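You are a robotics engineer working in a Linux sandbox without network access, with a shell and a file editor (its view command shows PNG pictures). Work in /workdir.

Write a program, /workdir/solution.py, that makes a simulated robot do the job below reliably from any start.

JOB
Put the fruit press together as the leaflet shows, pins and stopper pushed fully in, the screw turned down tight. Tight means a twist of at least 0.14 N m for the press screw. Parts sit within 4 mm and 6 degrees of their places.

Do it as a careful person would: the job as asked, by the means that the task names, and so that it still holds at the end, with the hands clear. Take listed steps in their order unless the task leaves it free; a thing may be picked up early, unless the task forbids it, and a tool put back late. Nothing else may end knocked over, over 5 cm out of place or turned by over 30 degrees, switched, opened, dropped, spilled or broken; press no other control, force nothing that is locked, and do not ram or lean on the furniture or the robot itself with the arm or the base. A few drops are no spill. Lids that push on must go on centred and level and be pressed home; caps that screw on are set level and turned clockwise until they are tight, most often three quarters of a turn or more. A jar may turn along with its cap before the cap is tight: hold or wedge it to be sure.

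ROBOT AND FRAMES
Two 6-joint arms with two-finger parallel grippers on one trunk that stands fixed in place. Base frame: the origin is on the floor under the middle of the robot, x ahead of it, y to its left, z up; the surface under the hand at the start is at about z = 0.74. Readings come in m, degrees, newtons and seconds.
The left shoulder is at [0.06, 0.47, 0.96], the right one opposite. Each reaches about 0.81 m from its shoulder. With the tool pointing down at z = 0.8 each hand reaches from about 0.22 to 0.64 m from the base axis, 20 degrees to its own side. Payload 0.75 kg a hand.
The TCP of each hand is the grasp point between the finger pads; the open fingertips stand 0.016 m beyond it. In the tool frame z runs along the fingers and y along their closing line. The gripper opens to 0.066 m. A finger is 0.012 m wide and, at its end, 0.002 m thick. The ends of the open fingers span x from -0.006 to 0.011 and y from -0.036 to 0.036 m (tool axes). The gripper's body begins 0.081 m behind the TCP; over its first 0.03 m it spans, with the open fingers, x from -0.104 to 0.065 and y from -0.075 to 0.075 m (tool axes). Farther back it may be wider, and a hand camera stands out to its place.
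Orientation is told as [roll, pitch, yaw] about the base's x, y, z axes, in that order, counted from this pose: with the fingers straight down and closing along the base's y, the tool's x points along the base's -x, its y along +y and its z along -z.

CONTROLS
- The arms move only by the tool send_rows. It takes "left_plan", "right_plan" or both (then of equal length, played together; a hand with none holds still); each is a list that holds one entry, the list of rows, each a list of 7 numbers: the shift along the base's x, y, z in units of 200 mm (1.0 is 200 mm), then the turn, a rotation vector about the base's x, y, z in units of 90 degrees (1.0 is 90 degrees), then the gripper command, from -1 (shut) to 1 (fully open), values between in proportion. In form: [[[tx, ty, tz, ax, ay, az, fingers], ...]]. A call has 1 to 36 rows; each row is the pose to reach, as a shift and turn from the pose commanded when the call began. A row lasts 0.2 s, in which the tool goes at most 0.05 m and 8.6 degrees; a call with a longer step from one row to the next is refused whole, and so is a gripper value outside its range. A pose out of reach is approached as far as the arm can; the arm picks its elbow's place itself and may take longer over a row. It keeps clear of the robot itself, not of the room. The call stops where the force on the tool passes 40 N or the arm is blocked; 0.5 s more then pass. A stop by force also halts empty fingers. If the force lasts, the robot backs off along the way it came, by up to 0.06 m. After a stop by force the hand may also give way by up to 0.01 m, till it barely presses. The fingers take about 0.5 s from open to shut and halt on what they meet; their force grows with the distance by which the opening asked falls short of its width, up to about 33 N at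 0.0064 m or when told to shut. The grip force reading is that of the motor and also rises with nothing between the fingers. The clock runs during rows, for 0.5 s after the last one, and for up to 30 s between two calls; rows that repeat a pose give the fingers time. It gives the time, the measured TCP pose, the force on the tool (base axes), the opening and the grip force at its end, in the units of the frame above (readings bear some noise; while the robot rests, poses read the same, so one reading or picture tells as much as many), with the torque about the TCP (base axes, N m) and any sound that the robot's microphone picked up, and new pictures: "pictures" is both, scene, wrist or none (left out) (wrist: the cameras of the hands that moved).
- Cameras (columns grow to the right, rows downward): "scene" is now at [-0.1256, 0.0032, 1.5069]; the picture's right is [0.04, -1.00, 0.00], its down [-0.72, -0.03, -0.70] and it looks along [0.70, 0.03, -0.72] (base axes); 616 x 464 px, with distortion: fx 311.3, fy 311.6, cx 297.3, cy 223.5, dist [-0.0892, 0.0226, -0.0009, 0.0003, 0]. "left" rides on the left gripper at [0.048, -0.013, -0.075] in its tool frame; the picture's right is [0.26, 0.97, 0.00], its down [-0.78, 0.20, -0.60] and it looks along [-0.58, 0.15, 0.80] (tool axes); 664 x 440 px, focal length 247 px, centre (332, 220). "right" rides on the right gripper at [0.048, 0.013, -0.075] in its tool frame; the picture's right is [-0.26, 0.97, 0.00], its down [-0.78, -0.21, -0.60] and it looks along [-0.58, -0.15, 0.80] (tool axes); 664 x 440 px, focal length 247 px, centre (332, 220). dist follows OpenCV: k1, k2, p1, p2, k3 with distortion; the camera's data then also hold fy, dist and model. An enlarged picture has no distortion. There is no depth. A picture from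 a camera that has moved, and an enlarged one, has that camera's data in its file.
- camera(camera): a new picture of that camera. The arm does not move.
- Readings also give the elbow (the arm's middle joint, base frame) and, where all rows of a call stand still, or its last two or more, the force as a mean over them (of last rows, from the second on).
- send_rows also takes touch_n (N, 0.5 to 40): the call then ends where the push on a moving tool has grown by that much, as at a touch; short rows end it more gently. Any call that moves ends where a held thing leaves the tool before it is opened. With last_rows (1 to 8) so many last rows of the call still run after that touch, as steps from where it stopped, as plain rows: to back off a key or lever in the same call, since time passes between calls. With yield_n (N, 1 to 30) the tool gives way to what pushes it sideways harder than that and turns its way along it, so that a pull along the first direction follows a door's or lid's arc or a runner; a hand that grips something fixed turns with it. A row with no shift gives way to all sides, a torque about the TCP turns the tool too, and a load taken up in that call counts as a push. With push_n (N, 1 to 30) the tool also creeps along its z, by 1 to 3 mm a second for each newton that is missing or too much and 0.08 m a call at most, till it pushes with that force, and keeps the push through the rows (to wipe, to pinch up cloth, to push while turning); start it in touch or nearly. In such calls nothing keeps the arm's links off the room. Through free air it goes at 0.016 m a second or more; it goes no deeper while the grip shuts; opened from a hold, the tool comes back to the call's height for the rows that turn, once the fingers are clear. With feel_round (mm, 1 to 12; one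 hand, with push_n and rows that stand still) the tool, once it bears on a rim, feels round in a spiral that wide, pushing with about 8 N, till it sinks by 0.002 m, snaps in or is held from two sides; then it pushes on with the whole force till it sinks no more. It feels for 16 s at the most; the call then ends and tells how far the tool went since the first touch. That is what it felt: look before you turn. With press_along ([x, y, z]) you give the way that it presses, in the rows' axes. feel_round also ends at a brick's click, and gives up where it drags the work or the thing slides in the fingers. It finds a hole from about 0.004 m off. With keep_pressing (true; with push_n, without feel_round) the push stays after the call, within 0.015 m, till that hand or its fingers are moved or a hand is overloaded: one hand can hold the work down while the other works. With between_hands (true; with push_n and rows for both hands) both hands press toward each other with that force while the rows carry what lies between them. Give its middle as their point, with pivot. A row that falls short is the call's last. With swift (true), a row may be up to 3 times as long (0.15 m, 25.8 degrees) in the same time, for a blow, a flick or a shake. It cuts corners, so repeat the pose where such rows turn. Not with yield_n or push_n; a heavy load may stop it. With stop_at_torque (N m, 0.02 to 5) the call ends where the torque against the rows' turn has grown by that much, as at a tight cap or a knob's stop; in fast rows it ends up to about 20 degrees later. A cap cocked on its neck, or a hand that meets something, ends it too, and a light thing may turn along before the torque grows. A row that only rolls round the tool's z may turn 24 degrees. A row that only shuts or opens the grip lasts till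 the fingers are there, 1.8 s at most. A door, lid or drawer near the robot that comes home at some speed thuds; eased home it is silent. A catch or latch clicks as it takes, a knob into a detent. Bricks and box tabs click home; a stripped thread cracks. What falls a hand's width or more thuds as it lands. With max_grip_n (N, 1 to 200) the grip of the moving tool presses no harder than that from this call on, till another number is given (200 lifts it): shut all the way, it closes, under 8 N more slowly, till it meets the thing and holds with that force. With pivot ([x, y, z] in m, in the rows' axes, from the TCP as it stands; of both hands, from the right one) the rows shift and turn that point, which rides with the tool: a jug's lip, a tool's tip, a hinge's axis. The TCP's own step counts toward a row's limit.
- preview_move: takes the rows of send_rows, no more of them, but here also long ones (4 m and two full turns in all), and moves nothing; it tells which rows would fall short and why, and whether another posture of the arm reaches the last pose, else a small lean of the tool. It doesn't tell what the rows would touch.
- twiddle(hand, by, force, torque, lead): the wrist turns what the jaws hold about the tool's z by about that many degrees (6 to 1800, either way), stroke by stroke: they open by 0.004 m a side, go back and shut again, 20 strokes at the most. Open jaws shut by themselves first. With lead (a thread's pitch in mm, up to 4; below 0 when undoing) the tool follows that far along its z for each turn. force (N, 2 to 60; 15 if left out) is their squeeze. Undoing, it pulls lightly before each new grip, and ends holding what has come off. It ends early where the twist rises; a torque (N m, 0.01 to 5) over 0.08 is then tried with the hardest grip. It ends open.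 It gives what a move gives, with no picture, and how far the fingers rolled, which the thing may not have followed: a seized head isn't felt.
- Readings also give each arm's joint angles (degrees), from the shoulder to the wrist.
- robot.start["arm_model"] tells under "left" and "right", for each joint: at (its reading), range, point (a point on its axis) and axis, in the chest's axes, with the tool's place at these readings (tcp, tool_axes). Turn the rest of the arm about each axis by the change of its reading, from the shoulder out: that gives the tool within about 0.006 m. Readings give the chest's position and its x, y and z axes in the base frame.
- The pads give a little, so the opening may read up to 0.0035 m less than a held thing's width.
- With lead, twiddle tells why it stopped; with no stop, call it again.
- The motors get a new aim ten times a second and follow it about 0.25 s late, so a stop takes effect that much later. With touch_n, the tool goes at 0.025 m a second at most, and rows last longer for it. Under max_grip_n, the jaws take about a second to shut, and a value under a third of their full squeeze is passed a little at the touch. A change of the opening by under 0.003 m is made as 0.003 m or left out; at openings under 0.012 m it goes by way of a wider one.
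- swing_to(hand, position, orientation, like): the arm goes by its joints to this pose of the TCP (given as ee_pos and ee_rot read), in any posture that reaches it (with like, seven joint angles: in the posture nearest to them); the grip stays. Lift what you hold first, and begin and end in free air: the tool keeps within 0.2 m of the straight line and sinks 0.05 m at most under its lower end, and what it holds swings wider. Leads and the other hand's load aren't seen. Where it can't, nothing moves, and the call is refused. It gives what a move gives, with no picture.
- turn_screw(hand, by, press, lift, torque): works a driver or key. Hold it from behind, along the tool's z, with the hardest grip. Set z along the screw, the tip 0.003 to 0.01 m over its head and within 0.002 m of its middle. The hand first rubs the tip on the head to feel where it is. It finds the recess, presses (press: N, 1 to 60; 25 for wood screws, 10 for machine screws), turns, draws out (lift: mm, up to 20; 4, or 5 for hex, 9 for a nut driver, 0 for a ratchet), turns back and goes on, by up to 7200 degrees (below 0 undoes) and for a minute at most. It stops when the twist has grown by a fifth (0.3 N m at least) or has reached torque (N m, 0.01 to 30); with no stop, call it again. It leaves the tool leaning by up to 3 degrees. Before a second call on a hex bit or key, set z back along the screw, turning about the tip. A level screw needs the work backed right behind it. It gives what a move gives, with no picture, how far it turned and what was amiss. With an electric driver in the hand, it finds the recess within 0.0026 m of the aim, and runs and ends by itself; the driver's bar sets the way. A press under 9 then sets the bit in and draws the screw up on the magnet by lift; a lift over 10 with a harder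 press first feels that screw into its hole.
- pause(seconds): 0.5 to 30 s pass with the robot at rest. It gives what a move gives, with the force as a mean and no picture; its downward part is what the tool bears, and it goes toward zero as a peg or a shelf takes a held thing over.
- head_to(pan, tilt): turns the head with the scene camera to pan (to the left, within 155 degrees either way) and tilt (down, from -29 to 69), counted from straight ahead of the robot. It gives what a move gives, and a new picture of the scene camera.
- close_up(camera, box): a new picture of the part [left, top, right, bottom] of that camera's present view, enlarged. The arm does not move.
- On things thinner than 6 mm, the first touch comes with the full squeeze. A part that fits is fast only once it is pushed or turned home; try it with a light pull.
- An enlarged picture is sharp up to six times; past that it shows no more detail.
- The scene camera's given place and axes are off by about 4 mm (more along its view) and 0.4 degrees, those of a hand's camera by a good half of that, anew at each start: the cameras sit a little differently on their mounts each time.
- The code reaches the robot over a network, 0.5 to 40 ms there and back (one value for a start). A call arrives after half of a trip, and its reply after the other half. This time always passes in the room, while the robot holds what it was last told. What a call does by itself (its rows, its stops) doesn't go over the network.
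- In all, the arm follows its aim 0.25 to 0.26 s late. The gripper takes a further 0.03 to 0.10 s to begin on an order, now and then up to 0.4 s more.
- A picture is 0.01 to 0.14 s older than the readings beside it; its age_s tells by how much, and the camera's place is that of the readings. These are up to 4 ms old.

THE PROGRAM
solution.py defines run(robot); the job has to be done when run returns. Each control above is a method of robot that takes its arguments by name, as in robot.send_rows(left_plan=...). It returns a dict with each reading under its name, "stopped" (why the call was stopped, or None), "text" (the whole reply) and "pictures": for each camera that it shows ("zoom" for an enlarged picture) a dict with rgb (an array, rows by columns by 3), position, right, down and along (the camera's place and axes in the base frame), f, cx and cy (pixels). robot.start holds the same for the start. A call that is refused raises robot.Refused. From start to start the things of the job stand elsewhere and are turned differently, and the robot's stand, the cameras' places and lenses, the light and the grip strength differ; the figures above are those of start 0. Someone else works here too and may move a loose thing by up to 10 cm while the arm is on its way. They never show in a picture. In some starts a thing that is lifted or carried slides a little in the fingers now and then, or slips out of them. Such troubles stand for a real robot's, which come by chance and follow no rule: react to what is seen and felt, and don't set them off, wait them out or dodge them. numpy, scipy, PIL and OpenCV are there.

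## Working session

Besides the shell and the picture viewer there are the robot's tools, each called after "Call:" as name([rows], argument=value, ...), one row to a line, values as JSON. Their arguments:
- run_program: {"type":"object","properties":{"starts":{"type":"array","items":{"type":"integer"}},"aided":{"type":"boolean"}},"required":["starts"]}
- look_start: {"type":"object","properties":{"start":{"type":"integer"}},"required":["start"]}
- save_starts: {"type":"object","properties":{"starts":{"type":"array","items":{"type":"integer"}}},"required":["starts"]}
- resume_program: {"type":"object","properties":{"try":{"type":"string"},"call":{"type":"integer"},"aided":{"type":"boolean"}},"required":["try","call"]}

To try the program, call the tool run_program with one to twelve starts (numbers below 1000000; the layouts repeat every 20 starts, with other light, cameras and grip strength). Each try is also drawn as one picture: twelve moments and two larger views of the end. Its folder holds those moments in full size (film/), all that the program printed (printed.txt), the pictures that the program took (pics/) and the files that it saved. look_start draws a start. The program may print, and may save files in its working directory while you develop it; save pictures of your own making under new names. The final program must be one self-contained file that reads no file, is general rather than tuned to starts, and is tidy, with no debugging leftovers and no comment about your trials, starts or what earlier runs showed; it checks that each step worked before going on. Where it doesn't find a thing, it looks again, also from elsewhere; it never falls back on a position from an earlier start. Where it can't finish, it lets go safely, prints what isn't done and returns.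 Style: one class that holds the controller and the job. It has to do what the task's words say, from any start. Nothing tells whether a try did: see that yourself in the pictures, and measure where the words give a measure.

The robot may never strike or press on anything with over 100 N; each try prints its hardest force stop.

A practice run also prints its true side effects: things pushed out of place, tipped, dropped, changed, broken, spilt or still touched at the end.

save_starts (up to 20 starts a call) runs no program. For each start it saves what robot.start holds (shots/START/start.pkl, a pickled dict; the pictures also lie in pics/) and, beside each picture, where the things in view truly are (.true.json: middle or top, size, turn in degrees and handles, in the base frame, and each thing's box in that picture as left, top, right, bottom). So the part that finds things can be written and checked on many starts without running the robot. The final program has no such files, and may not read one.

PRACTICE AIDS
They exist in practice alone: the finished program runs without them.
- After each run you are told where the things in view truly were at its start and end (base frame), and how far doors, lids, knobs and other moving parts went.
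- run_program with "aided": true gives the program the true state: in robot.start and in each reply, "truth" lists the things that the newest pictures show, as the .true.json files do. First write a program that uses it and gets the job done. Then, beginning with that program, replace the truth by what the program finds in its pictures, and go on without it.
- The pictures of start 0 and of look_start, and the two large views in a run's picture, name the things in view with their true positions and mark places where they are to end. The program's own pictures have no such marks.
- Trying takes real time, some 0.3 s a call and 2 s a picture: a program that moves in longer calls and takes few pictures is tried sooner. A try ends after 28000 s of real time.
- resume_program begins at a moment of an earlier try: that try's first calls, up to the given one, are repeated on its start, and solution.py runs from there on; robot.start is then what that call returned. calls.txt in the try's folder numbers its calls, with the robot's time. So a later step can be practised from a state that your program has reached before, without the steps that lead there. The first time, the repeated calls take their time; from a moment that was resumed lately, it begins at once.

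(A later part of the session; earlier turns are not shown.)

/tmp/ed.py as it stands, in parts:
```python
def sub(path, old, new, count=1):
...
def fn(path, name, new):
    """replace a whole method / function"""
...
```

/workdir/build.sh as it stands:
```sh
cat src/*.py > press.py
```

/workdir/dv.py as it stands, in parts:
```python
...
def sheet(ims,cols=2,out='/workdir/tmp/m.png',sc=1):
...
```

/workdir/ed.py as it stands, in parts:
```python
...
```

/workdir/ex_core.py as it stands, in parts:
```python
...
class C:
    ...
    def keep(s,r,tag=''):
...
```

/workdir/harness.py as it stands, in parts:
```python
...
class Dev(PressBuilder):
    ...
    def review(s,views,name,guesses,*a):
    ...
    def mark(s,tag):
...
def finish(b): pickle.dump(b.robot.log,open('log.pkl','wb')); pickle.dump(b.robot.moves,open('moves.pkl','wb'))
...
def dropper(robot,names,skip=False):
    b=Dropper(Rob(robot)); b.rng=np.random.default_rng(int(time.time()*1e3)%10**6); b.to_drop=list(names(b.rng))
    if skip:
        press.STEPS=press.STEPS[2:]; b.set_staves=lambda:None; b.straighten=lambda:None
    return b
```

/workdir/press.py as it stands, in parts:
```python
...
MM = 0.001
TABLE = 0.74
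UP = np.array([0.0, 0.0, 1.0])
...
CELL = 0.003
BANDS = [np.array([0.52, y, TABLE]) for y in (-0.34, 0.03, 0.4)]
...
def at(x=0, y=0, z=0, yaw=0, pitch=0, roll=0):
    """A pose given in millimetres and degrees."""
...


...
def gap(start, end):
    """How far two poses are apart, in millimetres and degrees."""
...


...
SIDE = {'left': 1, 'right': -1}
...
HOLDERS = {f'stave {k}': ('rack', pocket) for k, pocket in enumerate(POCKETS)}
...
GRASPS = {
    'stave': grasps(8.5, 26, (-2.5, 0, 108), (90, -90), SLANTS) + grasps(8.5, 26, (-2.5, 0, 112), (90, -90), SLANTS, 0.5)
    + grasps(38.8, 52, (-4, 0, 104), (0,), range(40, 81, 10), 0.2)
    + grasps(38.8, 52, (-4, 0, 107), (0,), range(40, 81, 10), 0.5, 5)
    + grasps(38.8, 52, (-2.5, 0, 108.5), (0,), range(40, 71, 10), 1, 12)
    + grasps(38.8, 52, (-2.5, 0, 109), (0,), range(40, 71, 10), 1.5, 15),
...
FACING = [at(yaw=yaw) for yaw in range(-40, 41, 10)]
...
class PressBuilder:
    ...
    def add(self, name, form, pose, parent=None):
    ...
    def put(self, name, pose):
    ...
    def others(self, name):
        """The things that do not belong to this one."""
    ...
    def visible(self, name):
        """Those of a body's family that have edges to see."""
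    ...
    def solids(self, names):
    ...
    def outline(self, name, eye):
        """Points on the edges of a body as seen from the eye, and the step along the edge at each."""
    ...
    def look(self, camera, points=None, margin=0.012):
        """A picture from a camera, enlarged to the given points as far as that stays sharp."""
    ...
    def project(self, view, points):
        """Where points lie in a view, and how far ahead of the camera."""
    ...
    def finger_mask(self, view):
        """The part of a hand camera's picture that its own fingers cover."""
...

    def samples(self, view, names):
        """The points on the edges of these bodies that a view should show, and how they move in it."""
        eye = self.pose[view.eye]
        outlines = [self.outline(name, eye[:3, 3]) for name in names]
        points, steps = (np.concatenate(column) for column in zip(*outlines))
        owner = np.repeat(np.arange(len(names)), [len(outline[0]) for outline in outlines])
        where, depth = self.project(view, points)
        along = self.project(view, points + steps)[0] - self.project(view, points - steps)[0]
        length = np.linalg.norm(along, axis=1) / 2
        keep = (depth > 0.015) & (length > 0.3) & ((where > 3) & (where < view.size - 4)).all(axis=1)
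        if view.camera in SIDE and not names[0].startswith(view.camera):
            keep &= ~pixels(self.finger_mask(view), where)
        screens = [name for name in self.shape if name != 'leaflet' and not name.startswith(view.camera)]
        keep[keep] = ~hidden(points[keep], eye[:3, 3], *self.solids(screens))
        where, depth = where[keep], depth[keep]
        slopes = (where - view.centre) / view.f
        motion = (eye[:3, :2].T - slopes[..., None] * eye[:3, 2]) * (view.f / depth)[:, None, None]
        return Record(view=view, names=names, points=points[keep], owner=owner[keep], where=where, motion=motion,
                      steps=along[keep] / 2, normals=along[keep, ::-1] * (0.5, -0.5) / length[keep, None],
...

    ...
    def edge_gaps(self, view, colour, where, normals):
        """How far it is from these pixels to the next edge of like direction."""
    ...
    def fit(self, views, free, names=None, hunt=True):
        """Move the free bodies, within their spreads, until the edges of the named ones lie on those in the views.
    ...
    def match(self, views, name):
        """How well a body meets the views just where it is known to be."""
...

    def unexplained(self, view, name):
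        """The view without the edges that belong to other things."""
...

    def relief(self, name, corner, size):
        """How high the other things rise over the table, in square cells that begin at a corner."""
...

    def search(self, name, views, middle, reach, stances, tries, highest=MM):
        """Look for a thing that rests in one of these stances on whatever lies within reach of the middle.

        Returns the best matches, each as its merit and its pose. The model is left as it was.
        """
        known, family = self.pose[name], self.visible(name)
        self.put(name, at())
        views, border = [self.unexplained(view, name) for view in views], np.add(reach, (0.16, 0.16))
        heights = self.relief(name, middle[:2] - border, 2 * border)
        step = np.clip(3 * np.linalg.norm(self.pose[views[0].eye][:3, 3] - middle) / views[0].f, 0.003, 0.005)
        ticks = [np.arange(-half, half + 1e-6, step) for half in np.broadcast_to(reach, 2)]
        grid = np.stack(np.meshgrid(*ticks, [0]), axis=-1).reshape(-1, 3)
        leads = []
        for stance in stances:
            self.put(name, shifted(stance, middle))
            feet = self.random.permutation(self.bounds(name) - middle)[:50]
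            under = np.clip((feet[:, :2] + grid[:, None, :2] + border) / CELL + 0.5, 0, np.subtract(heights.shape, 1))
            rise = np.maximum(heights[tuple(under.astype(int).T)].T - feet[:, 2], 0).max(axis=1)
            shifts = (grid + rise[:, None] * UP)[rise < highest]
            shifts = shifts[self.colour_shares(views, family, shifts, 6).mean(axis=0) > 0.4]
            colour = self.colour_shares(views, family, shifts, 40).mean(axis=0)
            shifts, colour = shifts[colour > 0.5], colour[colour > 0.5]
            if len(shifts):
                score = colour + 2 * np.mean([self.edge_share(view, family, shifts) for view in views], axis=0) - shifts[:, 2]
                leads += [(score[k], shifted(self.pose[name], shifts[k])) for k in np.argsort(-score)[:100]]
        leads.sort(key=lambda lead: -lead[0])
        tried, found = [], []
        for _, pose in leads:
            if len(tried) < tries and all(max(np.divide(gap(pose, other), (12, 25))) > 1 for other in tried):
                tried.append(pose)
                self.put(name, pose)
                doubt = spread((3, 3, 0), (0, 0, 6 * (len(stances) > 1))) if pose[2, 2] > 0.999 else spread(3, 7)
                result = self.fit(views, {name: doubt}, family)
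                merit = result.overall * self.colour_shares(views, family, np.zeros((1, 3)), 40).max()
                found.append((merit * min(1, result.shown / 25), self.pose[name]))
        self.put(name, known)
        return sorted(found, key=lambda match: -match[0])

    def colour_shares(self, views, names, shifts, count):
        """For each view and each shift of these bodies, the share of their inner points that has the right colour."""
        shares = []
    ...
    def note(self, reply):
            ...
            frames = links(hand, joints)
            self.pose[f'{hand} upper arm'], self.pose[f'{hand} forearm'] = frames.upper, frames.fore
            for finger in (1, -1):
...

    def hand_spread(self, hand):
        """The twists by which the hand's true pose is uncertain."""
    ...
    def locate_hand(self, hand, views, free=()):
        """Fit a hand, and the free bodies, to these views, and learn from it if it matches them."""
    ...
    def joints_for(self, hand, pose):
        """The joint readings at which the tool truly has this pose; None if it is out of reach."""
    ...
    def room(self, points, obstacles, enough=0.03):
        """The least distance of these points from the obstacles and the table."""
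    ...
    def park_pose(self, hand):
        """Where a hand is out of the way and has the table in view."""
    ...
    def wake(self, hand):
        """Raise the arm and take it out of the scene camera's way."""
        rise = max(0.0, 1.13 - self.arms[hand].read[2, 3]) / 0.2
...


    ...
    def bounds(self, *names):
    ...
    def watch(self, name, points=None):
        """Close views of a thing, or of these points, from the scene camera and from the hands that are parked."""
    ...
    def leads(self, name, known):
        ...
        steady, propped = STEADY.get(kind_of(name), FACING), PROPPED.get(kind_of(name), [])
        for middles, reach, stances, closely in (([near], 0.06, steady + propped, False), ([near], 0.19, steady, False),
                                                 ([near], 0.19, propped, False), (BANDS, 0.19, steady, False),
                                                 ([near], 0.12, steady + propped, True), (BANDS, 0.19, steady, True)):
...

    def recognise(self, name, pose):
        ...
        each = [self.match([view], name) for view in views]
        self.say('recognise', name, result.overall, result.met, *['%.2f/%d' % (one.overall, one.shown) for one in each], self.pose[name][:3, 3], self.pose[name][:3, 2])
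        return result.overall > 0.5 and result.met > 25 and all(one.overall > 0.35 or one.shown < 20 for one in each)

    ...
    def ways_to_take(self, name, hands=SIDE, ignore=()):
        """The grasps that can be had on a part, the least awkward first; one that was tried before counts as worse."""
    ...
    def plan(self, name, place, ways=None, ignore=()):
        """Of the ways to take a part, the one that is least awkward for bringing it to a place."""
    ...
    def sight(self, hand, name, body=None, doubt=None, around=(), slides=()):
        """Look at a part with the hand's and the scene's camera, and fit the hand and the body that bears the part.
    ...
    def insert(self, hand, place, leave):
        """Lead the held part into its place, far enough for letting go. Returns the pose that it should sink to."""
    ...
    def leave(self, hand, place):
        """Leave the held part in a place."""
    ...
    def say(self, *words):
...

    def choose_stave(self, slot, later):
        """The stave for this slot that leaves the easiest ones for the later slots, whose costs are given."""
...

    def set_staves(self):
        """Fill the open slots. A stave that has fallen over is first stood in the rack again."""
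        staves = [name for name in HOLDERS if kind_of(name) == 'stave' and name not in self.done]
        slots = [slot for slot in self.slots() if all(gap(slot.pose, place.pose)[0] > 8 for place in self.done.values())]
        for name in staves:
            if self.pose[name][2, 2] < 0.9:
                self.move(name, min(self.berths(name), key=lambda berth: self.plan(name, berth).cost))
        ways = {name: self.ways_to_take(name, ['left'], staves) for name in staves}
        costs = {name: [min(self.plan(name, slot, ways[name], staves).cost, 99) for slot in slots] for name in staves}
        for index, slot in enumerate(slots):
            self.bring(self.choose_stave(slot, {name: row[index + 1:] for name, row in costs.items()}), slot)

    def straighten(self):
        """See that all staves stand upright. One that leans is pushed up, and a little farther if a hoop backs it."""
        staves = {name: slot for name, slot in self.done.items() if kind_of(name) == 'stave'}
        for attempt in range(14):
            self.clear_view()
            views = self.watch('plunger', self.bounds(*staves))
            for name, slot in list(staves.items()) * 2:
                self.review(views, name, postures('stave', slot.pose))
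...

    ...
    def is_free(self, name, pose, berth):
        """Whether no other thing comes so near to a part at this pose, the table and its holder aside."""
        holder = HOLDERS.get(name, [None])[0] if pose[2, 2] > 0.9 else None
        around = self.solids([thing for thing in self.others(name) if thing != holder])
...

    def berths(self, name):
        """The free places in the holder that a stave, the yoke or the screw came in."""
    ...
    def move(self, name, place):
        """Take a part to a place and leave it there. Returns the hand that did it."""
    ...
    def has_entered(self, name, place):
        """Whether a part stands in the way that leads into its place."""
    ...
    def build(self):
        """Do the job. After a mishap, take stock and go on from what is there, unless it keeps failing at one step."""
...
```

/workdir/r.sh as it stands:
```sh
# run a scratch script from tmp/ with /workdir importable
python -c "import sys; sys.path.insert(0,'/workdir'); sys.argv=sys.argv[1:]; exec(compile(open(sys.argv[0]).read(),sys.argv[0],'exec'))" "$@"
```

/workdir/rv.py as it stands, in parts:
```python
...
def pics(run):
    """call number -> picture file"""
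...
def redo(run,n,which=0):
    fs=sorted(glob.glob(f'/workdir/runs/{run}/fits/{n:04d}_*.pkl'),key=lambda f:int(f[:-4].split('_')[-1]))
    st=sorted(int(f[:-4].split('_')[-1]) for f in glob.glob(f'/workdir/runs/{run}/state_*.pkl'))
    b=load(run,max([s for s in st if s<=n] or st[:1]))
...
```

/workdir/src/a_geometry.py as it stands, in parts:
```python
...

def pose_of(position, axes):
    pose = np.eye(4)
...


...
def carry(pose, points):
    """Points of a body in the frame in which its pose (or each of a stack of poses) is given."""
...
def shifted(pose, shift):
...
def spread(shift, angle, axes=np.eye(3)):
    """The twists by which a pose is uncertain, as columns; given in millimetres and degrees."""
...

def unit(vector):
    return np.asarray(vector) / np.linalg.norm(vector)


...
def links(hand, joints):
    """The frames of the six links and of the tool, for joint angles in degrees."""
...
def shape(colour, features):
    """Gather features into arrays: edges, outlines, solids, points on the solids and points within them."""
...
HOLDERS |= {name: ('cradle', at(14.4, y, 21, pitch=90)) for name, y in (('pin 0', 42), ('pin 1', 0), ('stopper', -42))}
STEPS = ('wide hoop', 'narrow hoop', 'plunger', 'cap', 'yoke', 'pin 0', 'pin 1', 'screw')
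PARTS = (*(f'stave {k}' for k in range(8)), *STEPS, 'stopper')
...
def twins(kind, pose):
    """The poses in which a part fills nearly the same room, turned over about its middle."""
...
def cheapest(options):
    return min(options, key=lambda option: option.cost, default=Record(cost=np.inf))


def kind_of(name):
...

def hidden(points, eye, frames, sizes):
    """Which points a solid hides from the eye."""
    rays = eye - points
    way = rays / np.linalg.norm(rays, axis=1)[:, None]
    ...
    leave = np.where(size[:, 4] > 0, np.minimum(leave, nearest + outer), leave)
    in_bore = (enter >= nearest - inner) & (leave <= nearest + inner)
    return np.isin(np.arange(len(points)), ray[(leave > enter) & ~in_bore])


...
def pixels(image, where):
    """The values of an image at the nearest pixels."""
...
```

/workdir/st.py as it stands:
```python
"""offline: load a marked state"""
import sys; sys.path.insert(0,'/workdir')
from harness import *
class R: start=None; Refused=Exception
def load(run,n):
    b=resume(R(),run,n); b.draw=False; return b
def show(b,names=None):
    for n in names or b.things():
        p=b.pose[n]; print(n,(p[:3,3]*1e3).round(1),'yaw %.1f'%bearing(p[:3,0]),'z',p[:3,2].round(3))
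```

View /workdir/tmp/m.png

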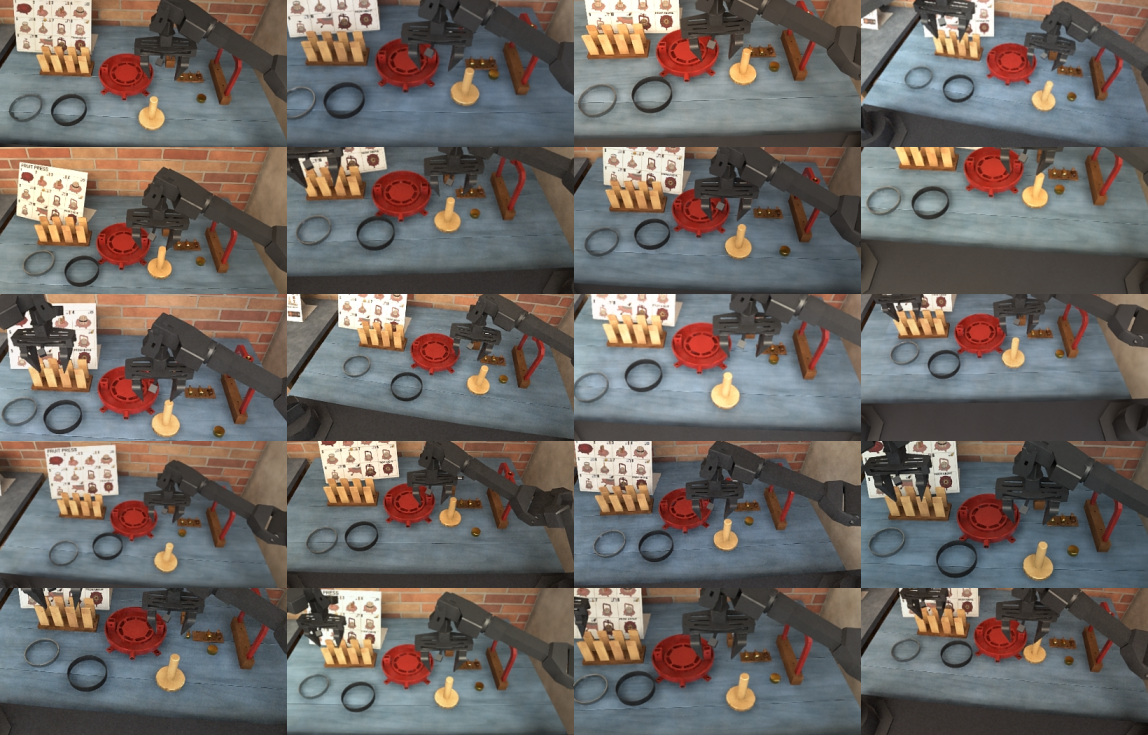

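```bash
cd /workdir && cat > tmp/e1.py <<'EOF'
from ed import *
sub('a','''def hidden(points, eye, frames, sizes):
    """Which points a solid hides from the eye."""
''','''def crossings(points, eye, frames, sizes):
    """Which line from a point to the eye runs through which solid, and at what share of the way it comes out."""
''')
sub('a','''    in_bore = (enter >= nearest - inner) & (leave <= nearest + inner)
    return np.isin(np.arange(len(points)), ray[(leave > enter) & ~in_bore])
''','''    through = (leave > enter) & ((enter < nearest - inner) | (leave > nearest + inner))
    return ray[through], solid[through], leave[through]


def hidden(points, eye, frames, sizes):
    """Which points a solid hides from the eye."""
    return np.isin(np.arange(len(points)), crossings(points, eye, frames, sizes)[0])
''')
sub('b','''        screens = [name for name in self.shape if name != 'leaflet' and not name.startswith(view.camera)]
        keep[keep] = ~hidden(points[keep], eye[:3, 3], *self.solids(screens))
''','''        keep[keep] = ~hidden(points[keep], eye[:3, 3], *self.solids(self.screens(view)))
''')
sub('b','''    def samples(self, view, names):''','''    def screens(self, view):
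        """The bodies that can hide others in a view. The leaflet is known only roughly."""
        return [name for name in self.shape if name != 'leaflet' and not name.startswith(view.camera)]

    def samples(self, view, names):''')
fn('c','unexplained','''
    def render(self, view, names):
        """For each pixel of a view, which of these bodies it shows (-1 for none) and how far away that is."""
        eye, coarse = self.pose[view.eye], view.size // 3
        where = np.stack(np.meshgrid(*map(np.arange, coarse)), axis=-1).reshape(-1, 2)
        slopes = ((where + 0.5) * view.size / coarse - 0.5 - view.centre) / view.f
        ray, solid, share = crossings(carry(eye, 2 * np.c_[slopes, np.ones(len(where))]), eye[:3, 3], *self.solids(names))
        bodies = np.repeat(np.arange(len(names)), [len(self.shape[name].sizes) for name in names])
        order, maps = np.argsort(share), np.full((len(where), 2), (-1, 2), np.float32)
        maps[ray[order]] = np.c_[bodies[solid], 2 * (1 - share)][order]
        maps = cv2.resize(maps.reshape(*coarse[::-1], 2), view.size.tolist(), interpolation=cv2.INTER_NEAREST_EXACT)
        return maps[..., 0], maps[..., 1]

    def unexplained(self, view, name):
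        """The view without the edges of other things, with the depth that they leave free and the colours' worth.

        A colour speaks for the thing where no other thing accounts for it, and its lack speaks against it.
        """
        screens = [body for body in self.screens(view) if body not in self.family(name)]
        owner, depth = self.render(view, screens)
        if view.camera in SIDE:
            depth = depth * ~self.finger_mask(view)
        known = (cv2.morphologyEx(owner, cv2.MORPH_GRADIENT, np.ones((4, 4))) > 0).astype(np.uint8)
        seen = self.samples(view, self.others(name))
        ends = np.stack([seen.where - 0.6 * seen.steps, seen.where + 0.6 * seen.steps], axis=1)
        cv2.polylines(known, list(ends.round().astype(np.int32)), False, 1, 3)
        light = view.image.sum(axis=2)
        usual = {colour: np.zeros_like(light) for colour in view.colours}
        for index in np.unique(owner[owner >= 0]).astype(int):
            usual[self.shape[screens[index]].colour][owner == index] = np.percentile(light[owner == index], 70)
        worth = {colour: np.where(mask, light > 1.25 * cv2.dilate(usual[colour], np.ones((7, 7))), -1.5)
                 for colour, mask in view.colours.items()}
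        gates = {colour: gate & (known == 0) for colour, gate in view.gates.items()}
        return Record(**vars(view) | {'maps': {}, 'gates': gates, 'depth': depth, 'worth': worth})
''')
fn('c','search','''
    def search(self, name, views, middle, reach, stances, tries, highest=MM):
        """Look for a thing that rests in one of these stances on whatever lies within reach of the middle.

        Returns the best matches, each as its merit and its pose. The model is left as it was.
        """
        known, family = self.pose[name], self.visible(name)
        self.put(name, at())
        views, border = [self.unexplained(view, name) for view in views], np.add(reach, (0.16, 0.16))
        heights = self.relief(name, middle[:2] - border, 2 * border)
        step = np.clip(3 * np.linalg.norm(self.pose[views[0].eye][:3, 3] - middle) / views[0].f, 0.003, 0.005)
        ticks = [np.arange(-half, half + 1e-6, step) for half in np.broadcast_to(reach, 2)]
        grid = np.stack(np.meshgrid(*ticks, [0]), axis=-1).reshape(-1, 3)
        leads = []
        for stance in stances:
            self.put(name, shifted(stance, middle))
            feet = self.random.permutation(self.bounds(name) - middle)[:50]
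            under = np.clip((feet[:, :2] + grid[:, None, :2] + border) / CELL + 0.5, 0, np.subtract(heights.shape, 1))
            rise = np.maximum(heights[tuple(under.astype(int).T)].T - feet[:, 2], 0).max(axis=1)
            shifts = (grid + rise[:, None] * UP)[rise < highest]
            for count, kept in ((6, 900), (40, 300)):
                colour = self.colour_worth(views, family, shifts, count)[0]
                best = np.argsort(-colour)[:kept if colour.any() else None]
                shifts, colour = shifts[best], colour[best]
            if len(shifts):
                score = colour + 4 * np.mean([self.edge_worth(view, family, shifts) for view in views], axis=0)
                leads += [(score[k] - 2 * shifts[k, 2], shifted(self.pose[name], shifts[k])) for k in np.argsort(-score)[:100]]
        leads.sort(key=lambda lead: -lead[0])
        tried, found, around = [], [], self.solids([thing for thing in self.others(name) if thing != 'leaflet'])
        for _, pose in leads:
            if len(tried) < tries and all(max(np.divide(gap(pose, other), (12, 25))) > 1 for other in tried):
                tried.append(pose)
                self.put(name, pose)
                doubt = spread((3, 3, 0), (0, 0, 6 * (len(stances) > 1))) if pose[2, 2] > 0.999 else spread(3, 7)
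                merit = self.merit(views, name, self.fit(views, {name: doubt}, family))
                found.append((merit * np.clip(1.6 + self.room(self.bounds(name), around) / 0.005, 0, 1), self.pose[name]))
        self.put(name, known)
        return sorted(found, key=lambda match: -match[0])

    def merit(self, views, name, result):
        """How well a fitted thing accounts for the edges and colours of the views, from zero to one."""
        worth, shown = self.colour_worth(views, self.visible(name), np.zeros((1, 3)), 40)
        colour = np.clip(0.6 + 0.6 * worth[0] / shown[0], 0, 1) if shown[0] else 1
        return result.overall * colour * min(1, result.shown / 25)

    def in_sight(self, view, points):
        """Where points lie in a view, and whether nothing else hides them."""
        where, depth = self.project(view, points)
        return where, (depth < pixels(view.depth, where) + 0.005) & ((where > 0) & (where < view.size)).all(axis=-1)
''')
fn('c','colour_shares','''
    def colour_worth(self, views, names, shifts, count):
        """For each shift of these bodies, the mean worth of the colours at their inner points, and the share in sight."""
        sums = []
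        for colour in {self.shape[name].colour for name in names} - {'any'}:
            core = np.concatenate([carry(self.pose[name], self.shape[name].core) for name in names
                                   if self.shape[name].colour == colour])
            core = core[np.unique(np.linspace(0, len(core) - 1, count).astype(int))] + shifts[:, None]
            for view in views:
                where, shown = self.in_sight(view, core)
                sums.append([(shown * pixels(view.worth[colour], where)).mean(axis=1), shown.mean(axis=1)])
        return np.mean(sums, axis=0) if sums else np.zeros((2, len(shifts)))
''')
fn('c','edge_share','''
    def edge_worth(self, view, names, shifts):
        """For each shift of these bodies, about how many more of their edges lie on edges of the view than by chance."""
        eye = self.pose[view.eye][:3, 3] - np.median(shifts, axis=0)
        worth = []
        for name in names:
            points, steps = self.outline(name, eye)
            chosen = self.random.permutation(np.flatnonzero(~hidden(points, eye, *self.solids(names))))
            chosen = chosen[:max(20, 90 // len(names))]
            where, shown = self.in_sight(view, points[chosen] + shifts[:, None])
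            along = self.project(view, points[chosen] + steps[chosen] + shifts[:, None])[0] - where
            gaps = self.edge_gaps(view, self.shape[name].colour, where, along[..., ::-1] * (1, -1))
            worth.append(shown * (1 / (1 + (gaps / 2.5) ** 2) - 0.15))
        return np.concatenate(worth, axis=1).mean(axis=1)
''')
EOF
sh r.sh tmp/e1.py; sh build.sh; cat tmp/sl.py | head -30; cat tmp/t54.py | head -30; for s in 0 1 2 3; do echo; echo start $s; grep -E "MARK (mishap|ready)|match|recognise" runs/049_start$s/out.txt | awk '/MARK/{print $3,$4; next} {print $1,$2}' | uniq | tr '\n' ';' | cut -c1-700; done
```

```text
import sys; sys.path.insert(0,'/workdir')
from rv import *
import rv,functools
rv.pics=functools.lru_cache(None)(rv.pics)
run=sys.argv[1]
for l in open(f'/workdir/runs/{run}/printed.txt'):
    m=re.match(r'(\d+)   sight (.*) all (\S+) part (\S+)',l)
    if not m: continue
    n=int(m[1]); b,vs,free,names=redo(run,n)
    body=[k for k in free if 'grip' in k]
    if not body: continue
    body=body[0]; doubt=free[body]
    b.fit(vs,free); first=b.pose[body]; p0=b.pose[m[2]]; out=[]
    for slide,scale in ((0,1),(0,4),(4,1),(8,1),(12,1),(16,1),(20,1)):
        b.put(body,shifted(first,-slide*MM*UP)); r=b.fit(vs,{body:scale*doubt},b.visible(body)); out.append((r.evidence,(b.pose[m[2]]-p0)[:3,3]*1e3,r.shown,r.overall))
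    k=int(np.argmax([o[0] for o in out]))
    if out[k][0]-out[0][0]>2 and np.linalg.norm(out[k][1])>1.5: print(run[-2:],n,m[2],'%.2f/%d'%(out[0][3],out[0][2]),'k',k,'gain %.1f %.2f'%(out[k][0]-out[0][0],(out[k][0]-out[0][0])/out[0][2]),out[k][1].round(1))
from rv import *
import time
run='046_start54'
b,vs,free,names=redo(run,44)
b.say=lambda *a:print(*a)
log=pickle.load(open(f'runs/{run}/log.pkl','rb'))
print([(n,k) for n,k,t in log[42:56]])
seq=iter([(45,'scene'),(46,'left'),(47,'left'),(48,'right'),(49,'right')])
b.look=lambda cam,points=None,margin=0: view(b,run,*next(seq))
for a in b.arms.values(): a.post=None
views=b.watch('pin 0')
near=np.r_[b.pose['pin 0'][:2,3],TABLE]
for vv in (views,views[:1]):
    t=time.time()
    for m,p in b.search('pin 0',vv,near,0.06,STEADY['pin']+PROPPED['pin'],12,.15)[:5]: print(round(m,2),p[:3,3]*1e3,p[:3,2])
    print(time.time()-t)

start 0
ready 44;mishap 151;162 match;165 match;170 recognise;ready 170;mishap 242;253 match;259 recognise;ready 259;mishap 259;ready 264;mishap 264;ready 267;mishap 267;ready 270;mishap 270;ready 273;mishap 273;ready 276;mishap 276;ready 279;mishap 279;ready 282;mishap 282;ready 285;mishap 285;

start 1
ready 44;mishap 85;96 match;99 match;104 recognise;104 match;109 recognise;109 match;114 recognise;119 match;124 recognise;124 match;129 recognise;129 match;134 recognise;145 match;150 recognise;ready 150;mishap 150;ready 154;mishap 154;ready 157;mishap 157;ready 160;mishap 160;ready 163;mishap 163;ready 166;mishap 166;ready 169;mishap 169;ready 172;mishap 172;ready 175;mishap 175;

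start 2
ready 49;mishap 61;73 match;78 recognise;ready 78;mishap 121;136 match;141 recognise;141 match;146 recognise;146 match;151 match;156 recognise;167 match;172 recognise;172 match;177 recognise;177 match;182 recognise;187 match;192 recognise;192 match;197 recognise;197 match;202 recognise;207 match;212 recognise;212 match;217 recognise;217 match;222 recognise;233 match;238 recognise;ready 238;mishap 249;276 recognise;ready 276;mishap 410;424 match;429 recognise;429 match;434 recognise;434 match;439 recognise;444 match;449 recognise;449 match;454 recognise;ready 454;mishap 454;ready 458;mishap 458;ready 461;mishap 461;ready 464;mishap 464;ready 467;mishap 467;ready 470;mishap 470;ready 473;misha

start 3
ready 44;mishap 56;72 match;77 recognise;77 match;82 match;87 recognise;87 match;92 recognise;92 match;97 recognise;102 match;107 recognise;107 match;118 match;123 recognise;123 match;128 recognise;128 match;133 recognise;138 match;143 recognise;143 match;160 match;165 recognise;165 match;171 recognise;ready 171;mishap 171;ready 176;mishap 176;ready 179;mishap 179;ready 182;mishap 182;ready 185;mishap 185;ready 188;mishap 188;ready 191;mishap 191;ready 194;mishap 194;ready 197;mishap 197;
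```

```bash
cd /workdir && cat > sr.py <<'EOF'
"""offline re-run of a comb: case(run, state, n) -> b, views (hands taken as parked)"""
from rv import *
import rv,functools
rv.pics=functools.lru_cache(None)(rv.pics)
def cam_of(run,n):
    p=json.load(open(rv.pics(run)[n][:-3]+'json'))['position']
    return 'scene' if p[2]>1.4 else 'left' if p[1]>0 else 'right'
def parked(b):
    for hand,arm in b.arms.items():
        arm.joints=b.joints_for(hand,b.park_pose(hand)); f=links(hand,arm.joints); arm.width=OPEN; arm.post=None
        b.put(hand,b.park_pose(hand)); b.pose[f'{hand} upper arm'],b.pose[f'{hand} forearm']=f.upper,f.fore
def case(run,state,n,name):
    b=load(run,state); b.say=lambda *a:None; widths={h:a.width for h,a in b.arms.items()}; parked(b); b.put(name,at())
    P=rv.pics(run); ns=[]
    while n in P and len(ns)<5 and not (ns and cam_of(run,ns[0])=='scene'): ns.insert(0,n); n-=1
    views=[]
    for k in ns:
        cam=cam_of(run,k); v=view(b,run,k,cam)
        if cam in SIDE:
            d=json.load(open(P[k][:-3]+'json'))
            if b.arms[cam].post is None:
                b.fit([v],{cam:3*b.hand_spread(cam)},b.others(name))
            b.fit([v],{cam:spread(1,.3)},b.others(name)); b.arms[cam].post=b.pose[cam]
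        if 'zoom' in P[k]: views.append(v)
    return b,views
CASES=[('049_start0',170,165,'stave 2',(.503,.286)),('049_start0',259,253,'stave 7',(.724,.183)),('049_start1',150,119,'stave 5',(.728,.282)),
 ('049_start2',78,73,'stave 3',(.545,.256)),('049_start2',238,151,'stave 3',(.52,.22)),('049_start2',238,187,'stave 2',(.645,.207)),('049_start2',454,444,'stave 0',(.638,.518)),('049_start3',171,82,'stave 2',(.668,.191))]
EOF
cat > tmp/t1.py <<'EOF'
from sr import *
ims=[]
for run,state,n,name,true in CASES:
    b,views=case(run,state,n,name); t=time.time()
    near=np.array([.62,true[1]+.05,TABLE])
    res=b.search(name,views,near,0.19,STEADY['stave'],12,.15)
    print(run,n,name,true,len(views),'%.0fs'%(time.time()-t),*['%.2f %s'%(m,carry(p,np.array([[0,0,.0575]]))[0].round(3)) for m,p in res[:4]],sep=' | ')
    if run[-1] in '13':
        for v in views:
            u=b.unexplained(v,name); w=u.worth['warm']; im=v.rgb.copy(); im[w>0]=(0,255,0); im[w==0]=(255,0,255); im[~u.gates['any']]//=2; ims.append(im)
sheet(ims,3,sc=.62)
EOF
sh r.sh tmp/t1.py
```

```text
049_start0 | 165 | stave 2 | (0.503, 0.286) | 3 | 5s | 0.88 [0.5  0.28 0.75] | 0.87 [0.5  0.28 0.75] | 0.87 [0.5  0.28 0.75] | 0.79 [0.5  0.28 0.75]
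049_start0 | 253 | stave 7 | (0.724, 0.183) | 3 | 8s | 0.89 [0.72 0.19 0.75] | 0.70 [0.72 0.18 0.74] | 0.66 [0.72 0.19 0.74] | 0.61 [0.72 0.16 0.75]
049_start1 | 119 | stave 5 | (0.728, 0.282) | 3 | 8s | 0.76 [0.72 0.28 0.75] | 0.74 [0.72 0.28 0.75] | 0.69 [0.72 0.28 0.75] | 0.60 [0.72 0.28 0.75]
049_start2 | 73 | stave 3 | (0.545, 0.256) | 3 | 9s | 0.85 [0.55 0.25 0.76] | 0.69 [0.55 0.25 0.75] | 0.68 [0.55 0.25 0.75] | 0.66 [0.57 0.25 0.76]
049_start2 | 151 | stave 3 | (0.52, 0.22) | 3 | 8s | 0.93 [0.52 0.22 0.75] | 0.85 [0.52 0.22 0.75] | 0.84 [0.52 0.22 0.75] | 0.81 [0.52 0.22 0.75]
049_start2 | 187 | stave 2 | (0.645, 0.207) | 3 | 6s | 0.70 [0.64 0.2  0.76] | 0.67 [0.64 0.2  0.76] | 0.53 [0.64 0.2  0.76] | 0.47 [0.64 0.21 0.76]
049_start2 | 444 | stave 0 | (0.638, 0.518) | 3 | 6s | 0.59 [0.63 0.51 0.76] | 0.53 [0.62 0.5  0.77] | 0.52 [0.63 0.51 0.76] | 0.50 [0.63 0.51 0.76]
049_start3 | 82 | stave 2 | (0.668, 0.191) | 3 | 7s | 0.59 [0.66 0.2  0.75] | 0.59 [0.66 0.2  0.75] | 0.59 [0.66 0.2  0.75] | 0.48 [0.66 0.2  0.75]
```

View /workdir/tmp/m.png

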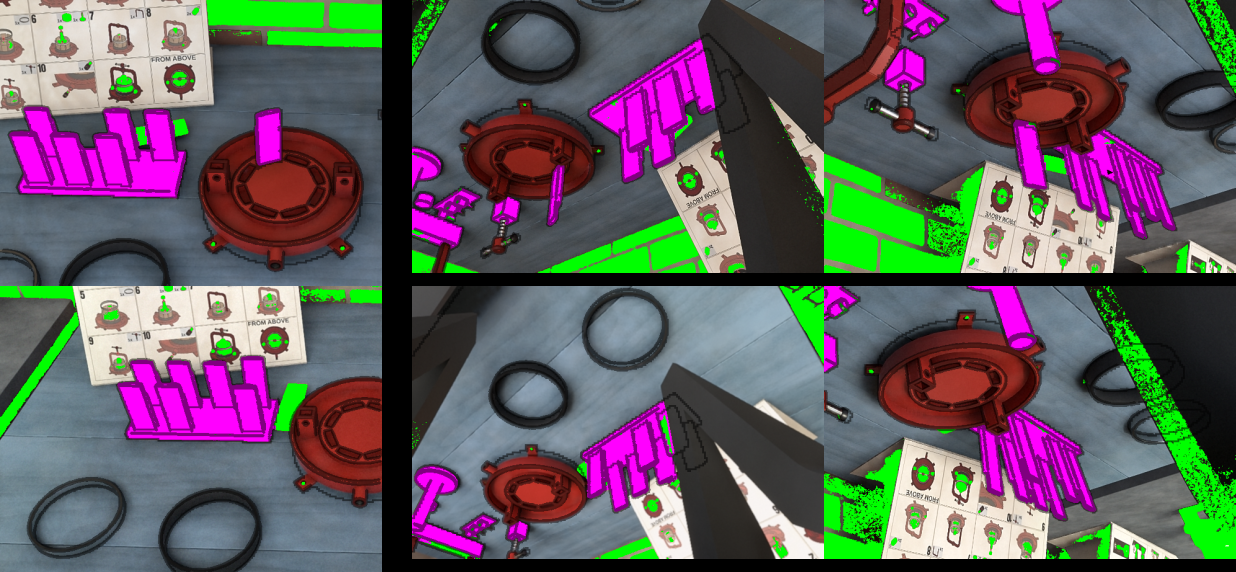

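```bash
cd /workdir && cat > tmp/e1.py <<'EOF'
from ed import *
sub('e','''        return result.overall > 0.5 and result.met > 25 and all(one.overall > 0.35 or one.shown < 20 for one in each)''',
'''        agreed = all(one.overall > 0.35 or one.shown < 20 for one in each)
        return agreed and result.met > 25 and self.merit(views, name, result) > 0.5''')
sub('e','''self.say('recognise', name, result.overall,''','''self.say('recognise', name, self.merit(views, name, result), result.overall,''')
sub('e','''(([near], 0.06, steady + propped, False), ([near], 0.19, steady, False),
                                                 ([near], 0.19, propped, False), (BANDS, 0.19, steady, False),''','''(([near], 0.19, steady, False), ([near], 0.19, propped, False),
                                                 (BANDS, 0.19, steady, False), (BANDS, 0.19, propped, False),''')
EOF
sh r.sh tmp/e1.py; sh build.sh; cat > tmp/t2.py <<'EOF'
from rv import *
import rv,functools
rv.pics=functools.lru_cache(None)(rv.pics)
for run in sys.argv[1:]:
    st=sorted(int(f[:-4].split('_')[-1]) for f in glob.glob(f'/workdir/runs/{run}/state_*.pkl'))[0]
    b=load(run,st); true=dict(b.pose); P=rv.pics(run); ns=sorted(P)[1:4]; t=time.time()
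    views=[view(b,run,n,'scene') for n in ns]
    roots = ('base', 'rack', 'stand', 'block', 'cradle', 'plunger', 'cap', 'wide hoop', 'narrow hoop')
    for n in roots: b.put(n,at())
    out=[]
    for name in roots:
        stances = [at()] if name in GRASPS else FACING
        matches = sorted([m for v, middle in zip(views, BANDS) for m in b.search(name, [v], middle, (0.22, 0.19), stances, 4)],key=lambda m:-m[0])
        merit,pose=matches[0]; b.put(name,pose)
        rival=max([m for m,p in matches if gap(p,pose)[0]>15],default=0)
        out.append('%s %.2f/%.2f%s'%(name[:5],merit,rival,'' if gap(pose,true[name])[0]<8 else ' BAD%.0f'%gap(pose,true[name])[0]))
    # leaflet's lower edge
    v=views[2]; rgb=v.rgb.astype(float); white=(rgb.min(2)>0.75*np.percentile(rgb.min(2),97))&(rgb[...,2]<rgb[...,0]*1.05)
    white=cv2.morphologyEx(white.astype(np.uint8),cv2.MORPH_OPEN,np.ones((5,5))); k,lab,stt,_=cv2.connectedComponentsWithStats(cv2.dilate(white,np.ones((7,7)))); m=(lab==1+stt[1:,4].argmax())&(white>0)
    r,c=np.nonzero(m); eye=b.pose['scene camera']; d=np.c_[(np.c_[c,r]-v.centre)/v.f,np.ones(len(r))]@eye[:3,:3].T; p=eye[:3,3]+d*((TABLE-eye[2,3])/d[:,2])[:,None]
    print(run[-2:],*out,'leaflet x %.3f'%np.percentile(p[:,0],.3),'%.0fs'%(time.time()-t),sep=' | ',flush=True)
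EOF
(sh r.sh tmp/t2.py 046_start54 046_start55 046_start56 046_start57 046_start58 046_start59 046_start60 046_start61 042_start45 042_start46 > tmp/o1.txt 2>&1 &) ; sh r.sh tmp/t2.py 047_start30 047_start41 047_start43 047_start49 047_start62 047_start64 042_start47 042_start51 042_start52 045_start53; sleep 8; cat tmp/o1.txt
```

```text
30 | base 0.92/0.05 | rack 0.91/0.36 | stand 0.95/0.28 | block 0.74/0.37 | cradl 0.83/0.33 | plung 0.80/0.03 | cap 0.78/0.50 | wide  0.75/0.45 | narro 0.90/0.31 | leaflet x 0.739 | 58s
41 | base 0.94/0.03 | rack 0.89/0.41 | stand 0.95/0.40 | block 0.68/0.42 | cradl 0.80/0.48 | plung 0.81/0.13 | cap 0.77/0.34 | wide  0.75/0.52 | narro 0.92/0.33 | leaflet x 0.763 | 60s
43 | base 0.92/0.21 | rack 0.88/0.10 | stand 0.93/0.07 | block 0.66/0.37 | cradl 0.71/0.32 | plung 0.78/0.32 | cap 0.83/0.45 | wide  0.72/0.44 | narro 0.89/0.30 | leaflet x 0.734 | 60s
49 | base 0.90/0.02 | rack 0.87/0.13 | stand 0.96/0.06 | block 0.84/0.41 | cradl 0.80/0.39 | plung 0.83/0.34 | cap 0.84/0.31 | wide  0.77/0.48 | narro 0.89/0.35 | leaflet x 0.717 | 48s
62 | base 0.91/0.02 | rack 0.88/0.38 | stand 0.94/0.09 | block 0.84/0.39 | cradl 0.67/0.31 | plung 0.76/0.22 | cap 0.87/0.30 | wide  0.76/0.40 | narro 0.86/0.31 | leaflet x 0.741 | 44s
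64 | base 0.92/0.02 | rack 0.89/0.40 | stand 0.95/0.43 | block 0.84/0.44 | cradl 0.78/0.42 | plung 0.85/0.38 | cap 0.85/0.32 | wide  0.73/0.48 | narro 0.87/0.40 | leaflet x 0.778 | 46s
47 | base 0.94/0.02 | rack 0.92/0.40 | stand 0.94/0.40 | block 0.70/0.44 | cradl 0.79/0.42 | plung 0.85/0.12 | cap 0.84/0.35 | wide  0.72/0.42 | narro 0.83/0.26 | leaflet x 0.730 | 44s
51 | base 0.93/0.02 | rack 0.87/0.37 | stand 0.95/0.39 | block 0.69/0.43 | cradl 0.75/0.28 | plung 0.85/0.04 | cap 0.84/0.33 | wide  0.72/0.46 | narro 0.91/0.29 | leaflet x 0.797 | 45s
52 | base 0.92/0.03 | rack 0.87/0.09 | stand 0.94/0.04 | block 0.70/0.45 | cradl 0.66/0.32 | plung 0.82/0.07 | cap 0.91/0.32 | wide  0.75/0.47 | narro 0.91/0.27 | leaflet x 0.746 | 43s
53 | base 0.93/0.02 | rack 0.92/0.44 | stand 0.94/0.40 | block 0.89/0.45 | cradl 0.79/0.46 | plung 0.81/0.11 | cap 0.85/0.07 | wide  0.78/0.45 | narro 0.87/0.32 | leaflet x 0.779 | 40s
54 | base 0.91/0.04 | rack 0.89/0.46 | stand 0.90/0.40 | block 0.57/0.42 | cradl 0.68/0.39 | plung 0.83/0.19 | cap 0.78/0.30 | wide  0.72/0.46 | narro 0.91/0.31 | leaflet x 0.769 | 59s
55 | base 0.89/0.02 | rack 0.86/0.63 | stand 0.94/0.39 | block 0.70/0.39 | cradl 0.69/0.32 | plung 0.78/0.19 | cap 0.81/0.13 | wide  0.74/0.44 | narro 0.84/0.36 | leaflet x 0.714 | 59s
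Traceback (most recent call last):
  File "<string>", line 1, in <module>
    import sys; sys.path.insert(0,'/workdir'); sys.argv=sys.argv[1:]; exec(compile(open(sys.argv[0]).read(),sys.argv[0],'exec'))
                                                                      ~~~~^^^^^^^^^^^^^^^^^^^^^^^^^^^^^^^^^^^^^^^^^^^^^^^^^^^^^^
  File "tmp/t2.py", line 19, in <module>
    white=cv2.morphologyEx(white.astype(np.uint8),cv2.MORPH_OPEN,np.ones((5,5))); k,lab,stt,_=cv2.connectedComponentsWithStats(cv2.dilate(white,np.ones((7,7)))); m=(lab==1+stt[1:,4].argmax())&(white>0)
                                                                                                                                                                            ~~~~~~~~~~~~~~~~^^
ValueError: attempt to get argmax of an empty sequence
```

```bash
cd /workdir && cat > tmp/t3.py <<'EOF'
from rv import *
ims=[]
for run in '047_start30 047_start41 047_start43 047_start49 047_start62 047_start64 042_start47 042_start51 042_start52 046_start55 046_start56 046_start57 046_start58 046_start59 046_start60 042_start46'.split():
    st=sorted(int(f[:-4].split('_')[-1]) for f in glob.glob(f'/workdir/runs/{run}/state_*.pkl'))[0]
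    b=load(run,st); v=view(b,run,sorted(pics(run))[3],'scene')
    xs=np.arange(.95,.55,-.002); ys=np.arange(.68,0.05,-.002); X,Y=np.meshgrid(xs,ys,indexing='ij')
    w=b.project(v,np.stack([X,Y,0*X+TABLE],-1))[0].astype(np.float32); im=cv2.remap(v.rgb,w[...,0],w[...,1],cv2.INTER_LINEAR)
    for x,c in((.76,(255,0,0)),(.80,(0,255,0))): im[int((.95-x)/.002),::2]=c
    ims.append(im)
sheet(ims,4)
EOF
sh r.sh tmp/t3.py
```

```text
(no output)
```

View /workdir/tmp/m.png

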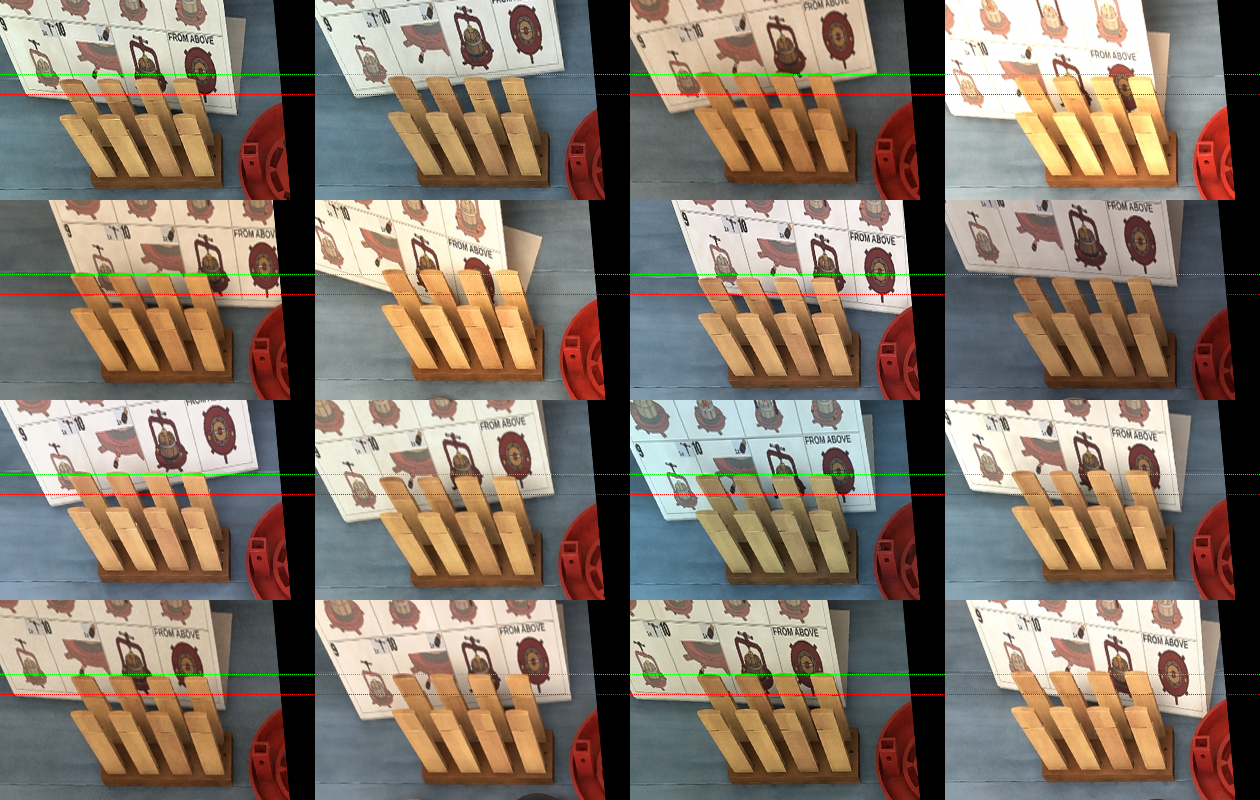

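```bash
cd /workdir && cat > tmp/e1.py <<'EOF'
from ed import *
fn('g','choose_stave','''
    def way_to_rack(self, name):
        """The least awkward plan for standing a fallen stave in the rack, and the berth for it."""
        ways = self.ways_to_take(name)
        return cheapest([Record(cost=self.plan(name, berth, ways).cost, berth=berth) for berth in self.berths(name)])

    def stand_up(self, name):
        """Stand a fallen stave in the rack, and see which way round it stands there."""
        self.strayed.add(name)
        hand = self.move(name, self.way_to_rack(name).berth)
        views = [self.look(hand), *self.watch(name)]
        self.locate_hand(hand, views)
        self.review(views, name, twins('stave', self.pose[name]), 1)
        self.say('stood up', name, self.pose[name][:3, 2])

    def stave_cost(self, name, slot):
        """How awkward it is to use this stave now. One that has fallen waits unless it is handy or in the way."""
        if self.has_entered(name, slot):
            return -999
        if is_upright(self.pose[name]):
            return min(self.plan(name, slot, self.ways_to_take(name, ['left'])).cost, 99)
        apart = np.linalg.norm((self.bounds(name) - self.pose['base'][:3, 3])[:, :2], axis=1).min()
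        return -500 if apart < 0.075 or self.way_to_rack(name).cost < 15 else 98

    def choose_stave(self, slot, later):
        """The stave for this slot that leaves the easiest ones for the later slots, whose costs are given."""
        options = []
        for name in later:
            rest = np.array([later[other] for other in later if other != name], ndmin=2)
            options.append((self.stave_cost(name, slot) + rest[linear_sum_assignment(rest)].sum(), name))
        return min(options)[1]
''')
fn('g','set_staves','''
    def set_staves(self):
        """Fill the open slots. A stave that has fallen over is stood in the rack again on its way."""
        staves = [name for name in HOLDERS if kind_of(name) == 'stave' and name not in self.done]
        slots = [slot for slot in self.slots()
                 if all(gap(slot.pose, place.pose)[0] > 8 for place in self.done.values())]
        costs = {name: [0] * len(slots) for name in staves}
        for name in staves:
            if is_upright(self.pose[name]):
                ways = self.ways_to_take(name, ['left'], staves)
                costs[name] = [min(self.plan(name, slot, ways, staves).cost, 99) for slot in slots]
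        for index, slot in enumerate(slots):
            name = self.choose_stave(slot, {name: row[index + 1:] for name, row in costs.items()})
            if not is_upright(self.pose[name]):
                self.stand_up(name)
                return self.set_staves()
            self.bring(name, slot)
            del costs[name]
''')
sub('g',"if pose[2, 2] > 0.9 else None","if is_upright(pose) else None")
sub('a','''def unit(vector):''','''def is_upright(pose):
    return pose[2, 2] > 0.9


def unit(vector):''')
sub('a','''    return min(options, key=lambda option: option.cost, default=Record(cost=np.inf))''','''    return min(options, key=lambda option: option.cost, default=Record(cost=np.inf))''')
EOF
sh r.sh tmp/e1.py; sh build.sh
cat > tmp/sol_dropB.py <<'EOF'
import sys; sys.path.insert(0,'/workdir')
from harness import *
def run(robot):
    out=sys.stdout; sys.stdout=open('out.txt','w',buffering=1)
    b=dropper(robot,lambda r:['plunger','cap','yoke','pin 0','pin 1','screw','stopper'],True)
    b.tighten=lambda:setattr(b,'tight',True); b.stand_yoke_up=lambda:None
    press.ATTEMPTS=4
    try:
        for _ in range(4):
            b.build()
            left=[n for n in press.STEPS if n not in b.done]
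            if not left or left[0]=='yoke' or b.lost or any(a.holds for a in b.arms.values()): break
            print('SKIP',left[0]); press.STEPS=tuple(n for n in press.STEPS if n!=left[0] and (n,left[0])!=('cap','plunger'))
    except Exception: traceback.print_exc(limit=-3,file=sys.stdout); b.mark('fail')
    finish(b); sys.stdout=out
EOF
cat > tmp/t4.py <<'EOF'
from st import *
for run,n in (('049_start0',259),('049_start1',150)):
    b=load(run,n); b.say=lambda *a:None
    def bring(name,slot): print('bring',name,flush=True); b.put(name,slot.pose); b.done[name]=slot
    def stand_up(name): print('stand up',name,b.way_to_rack(name).cost); raise StopIteration
    b.bring=bring; b.stand_up=stand_up; t=time.time()
    try: b.set_staves()
    except StopIteration: pass
    print(time.time()-t)
EOF
sh r.sh tmp/t4.py; cp tmp/sol_dropB.py solution.py
```

```text
bring stave 6
bring stave 4
bring stave 0
stand up stave 7 inf
7.402067422866821
bring stave 4
bring stave 1
bring stave 6
bring stave 7
bring stave 2
bring stave 0
stand up stave 5 inf
23.16234588623047
```

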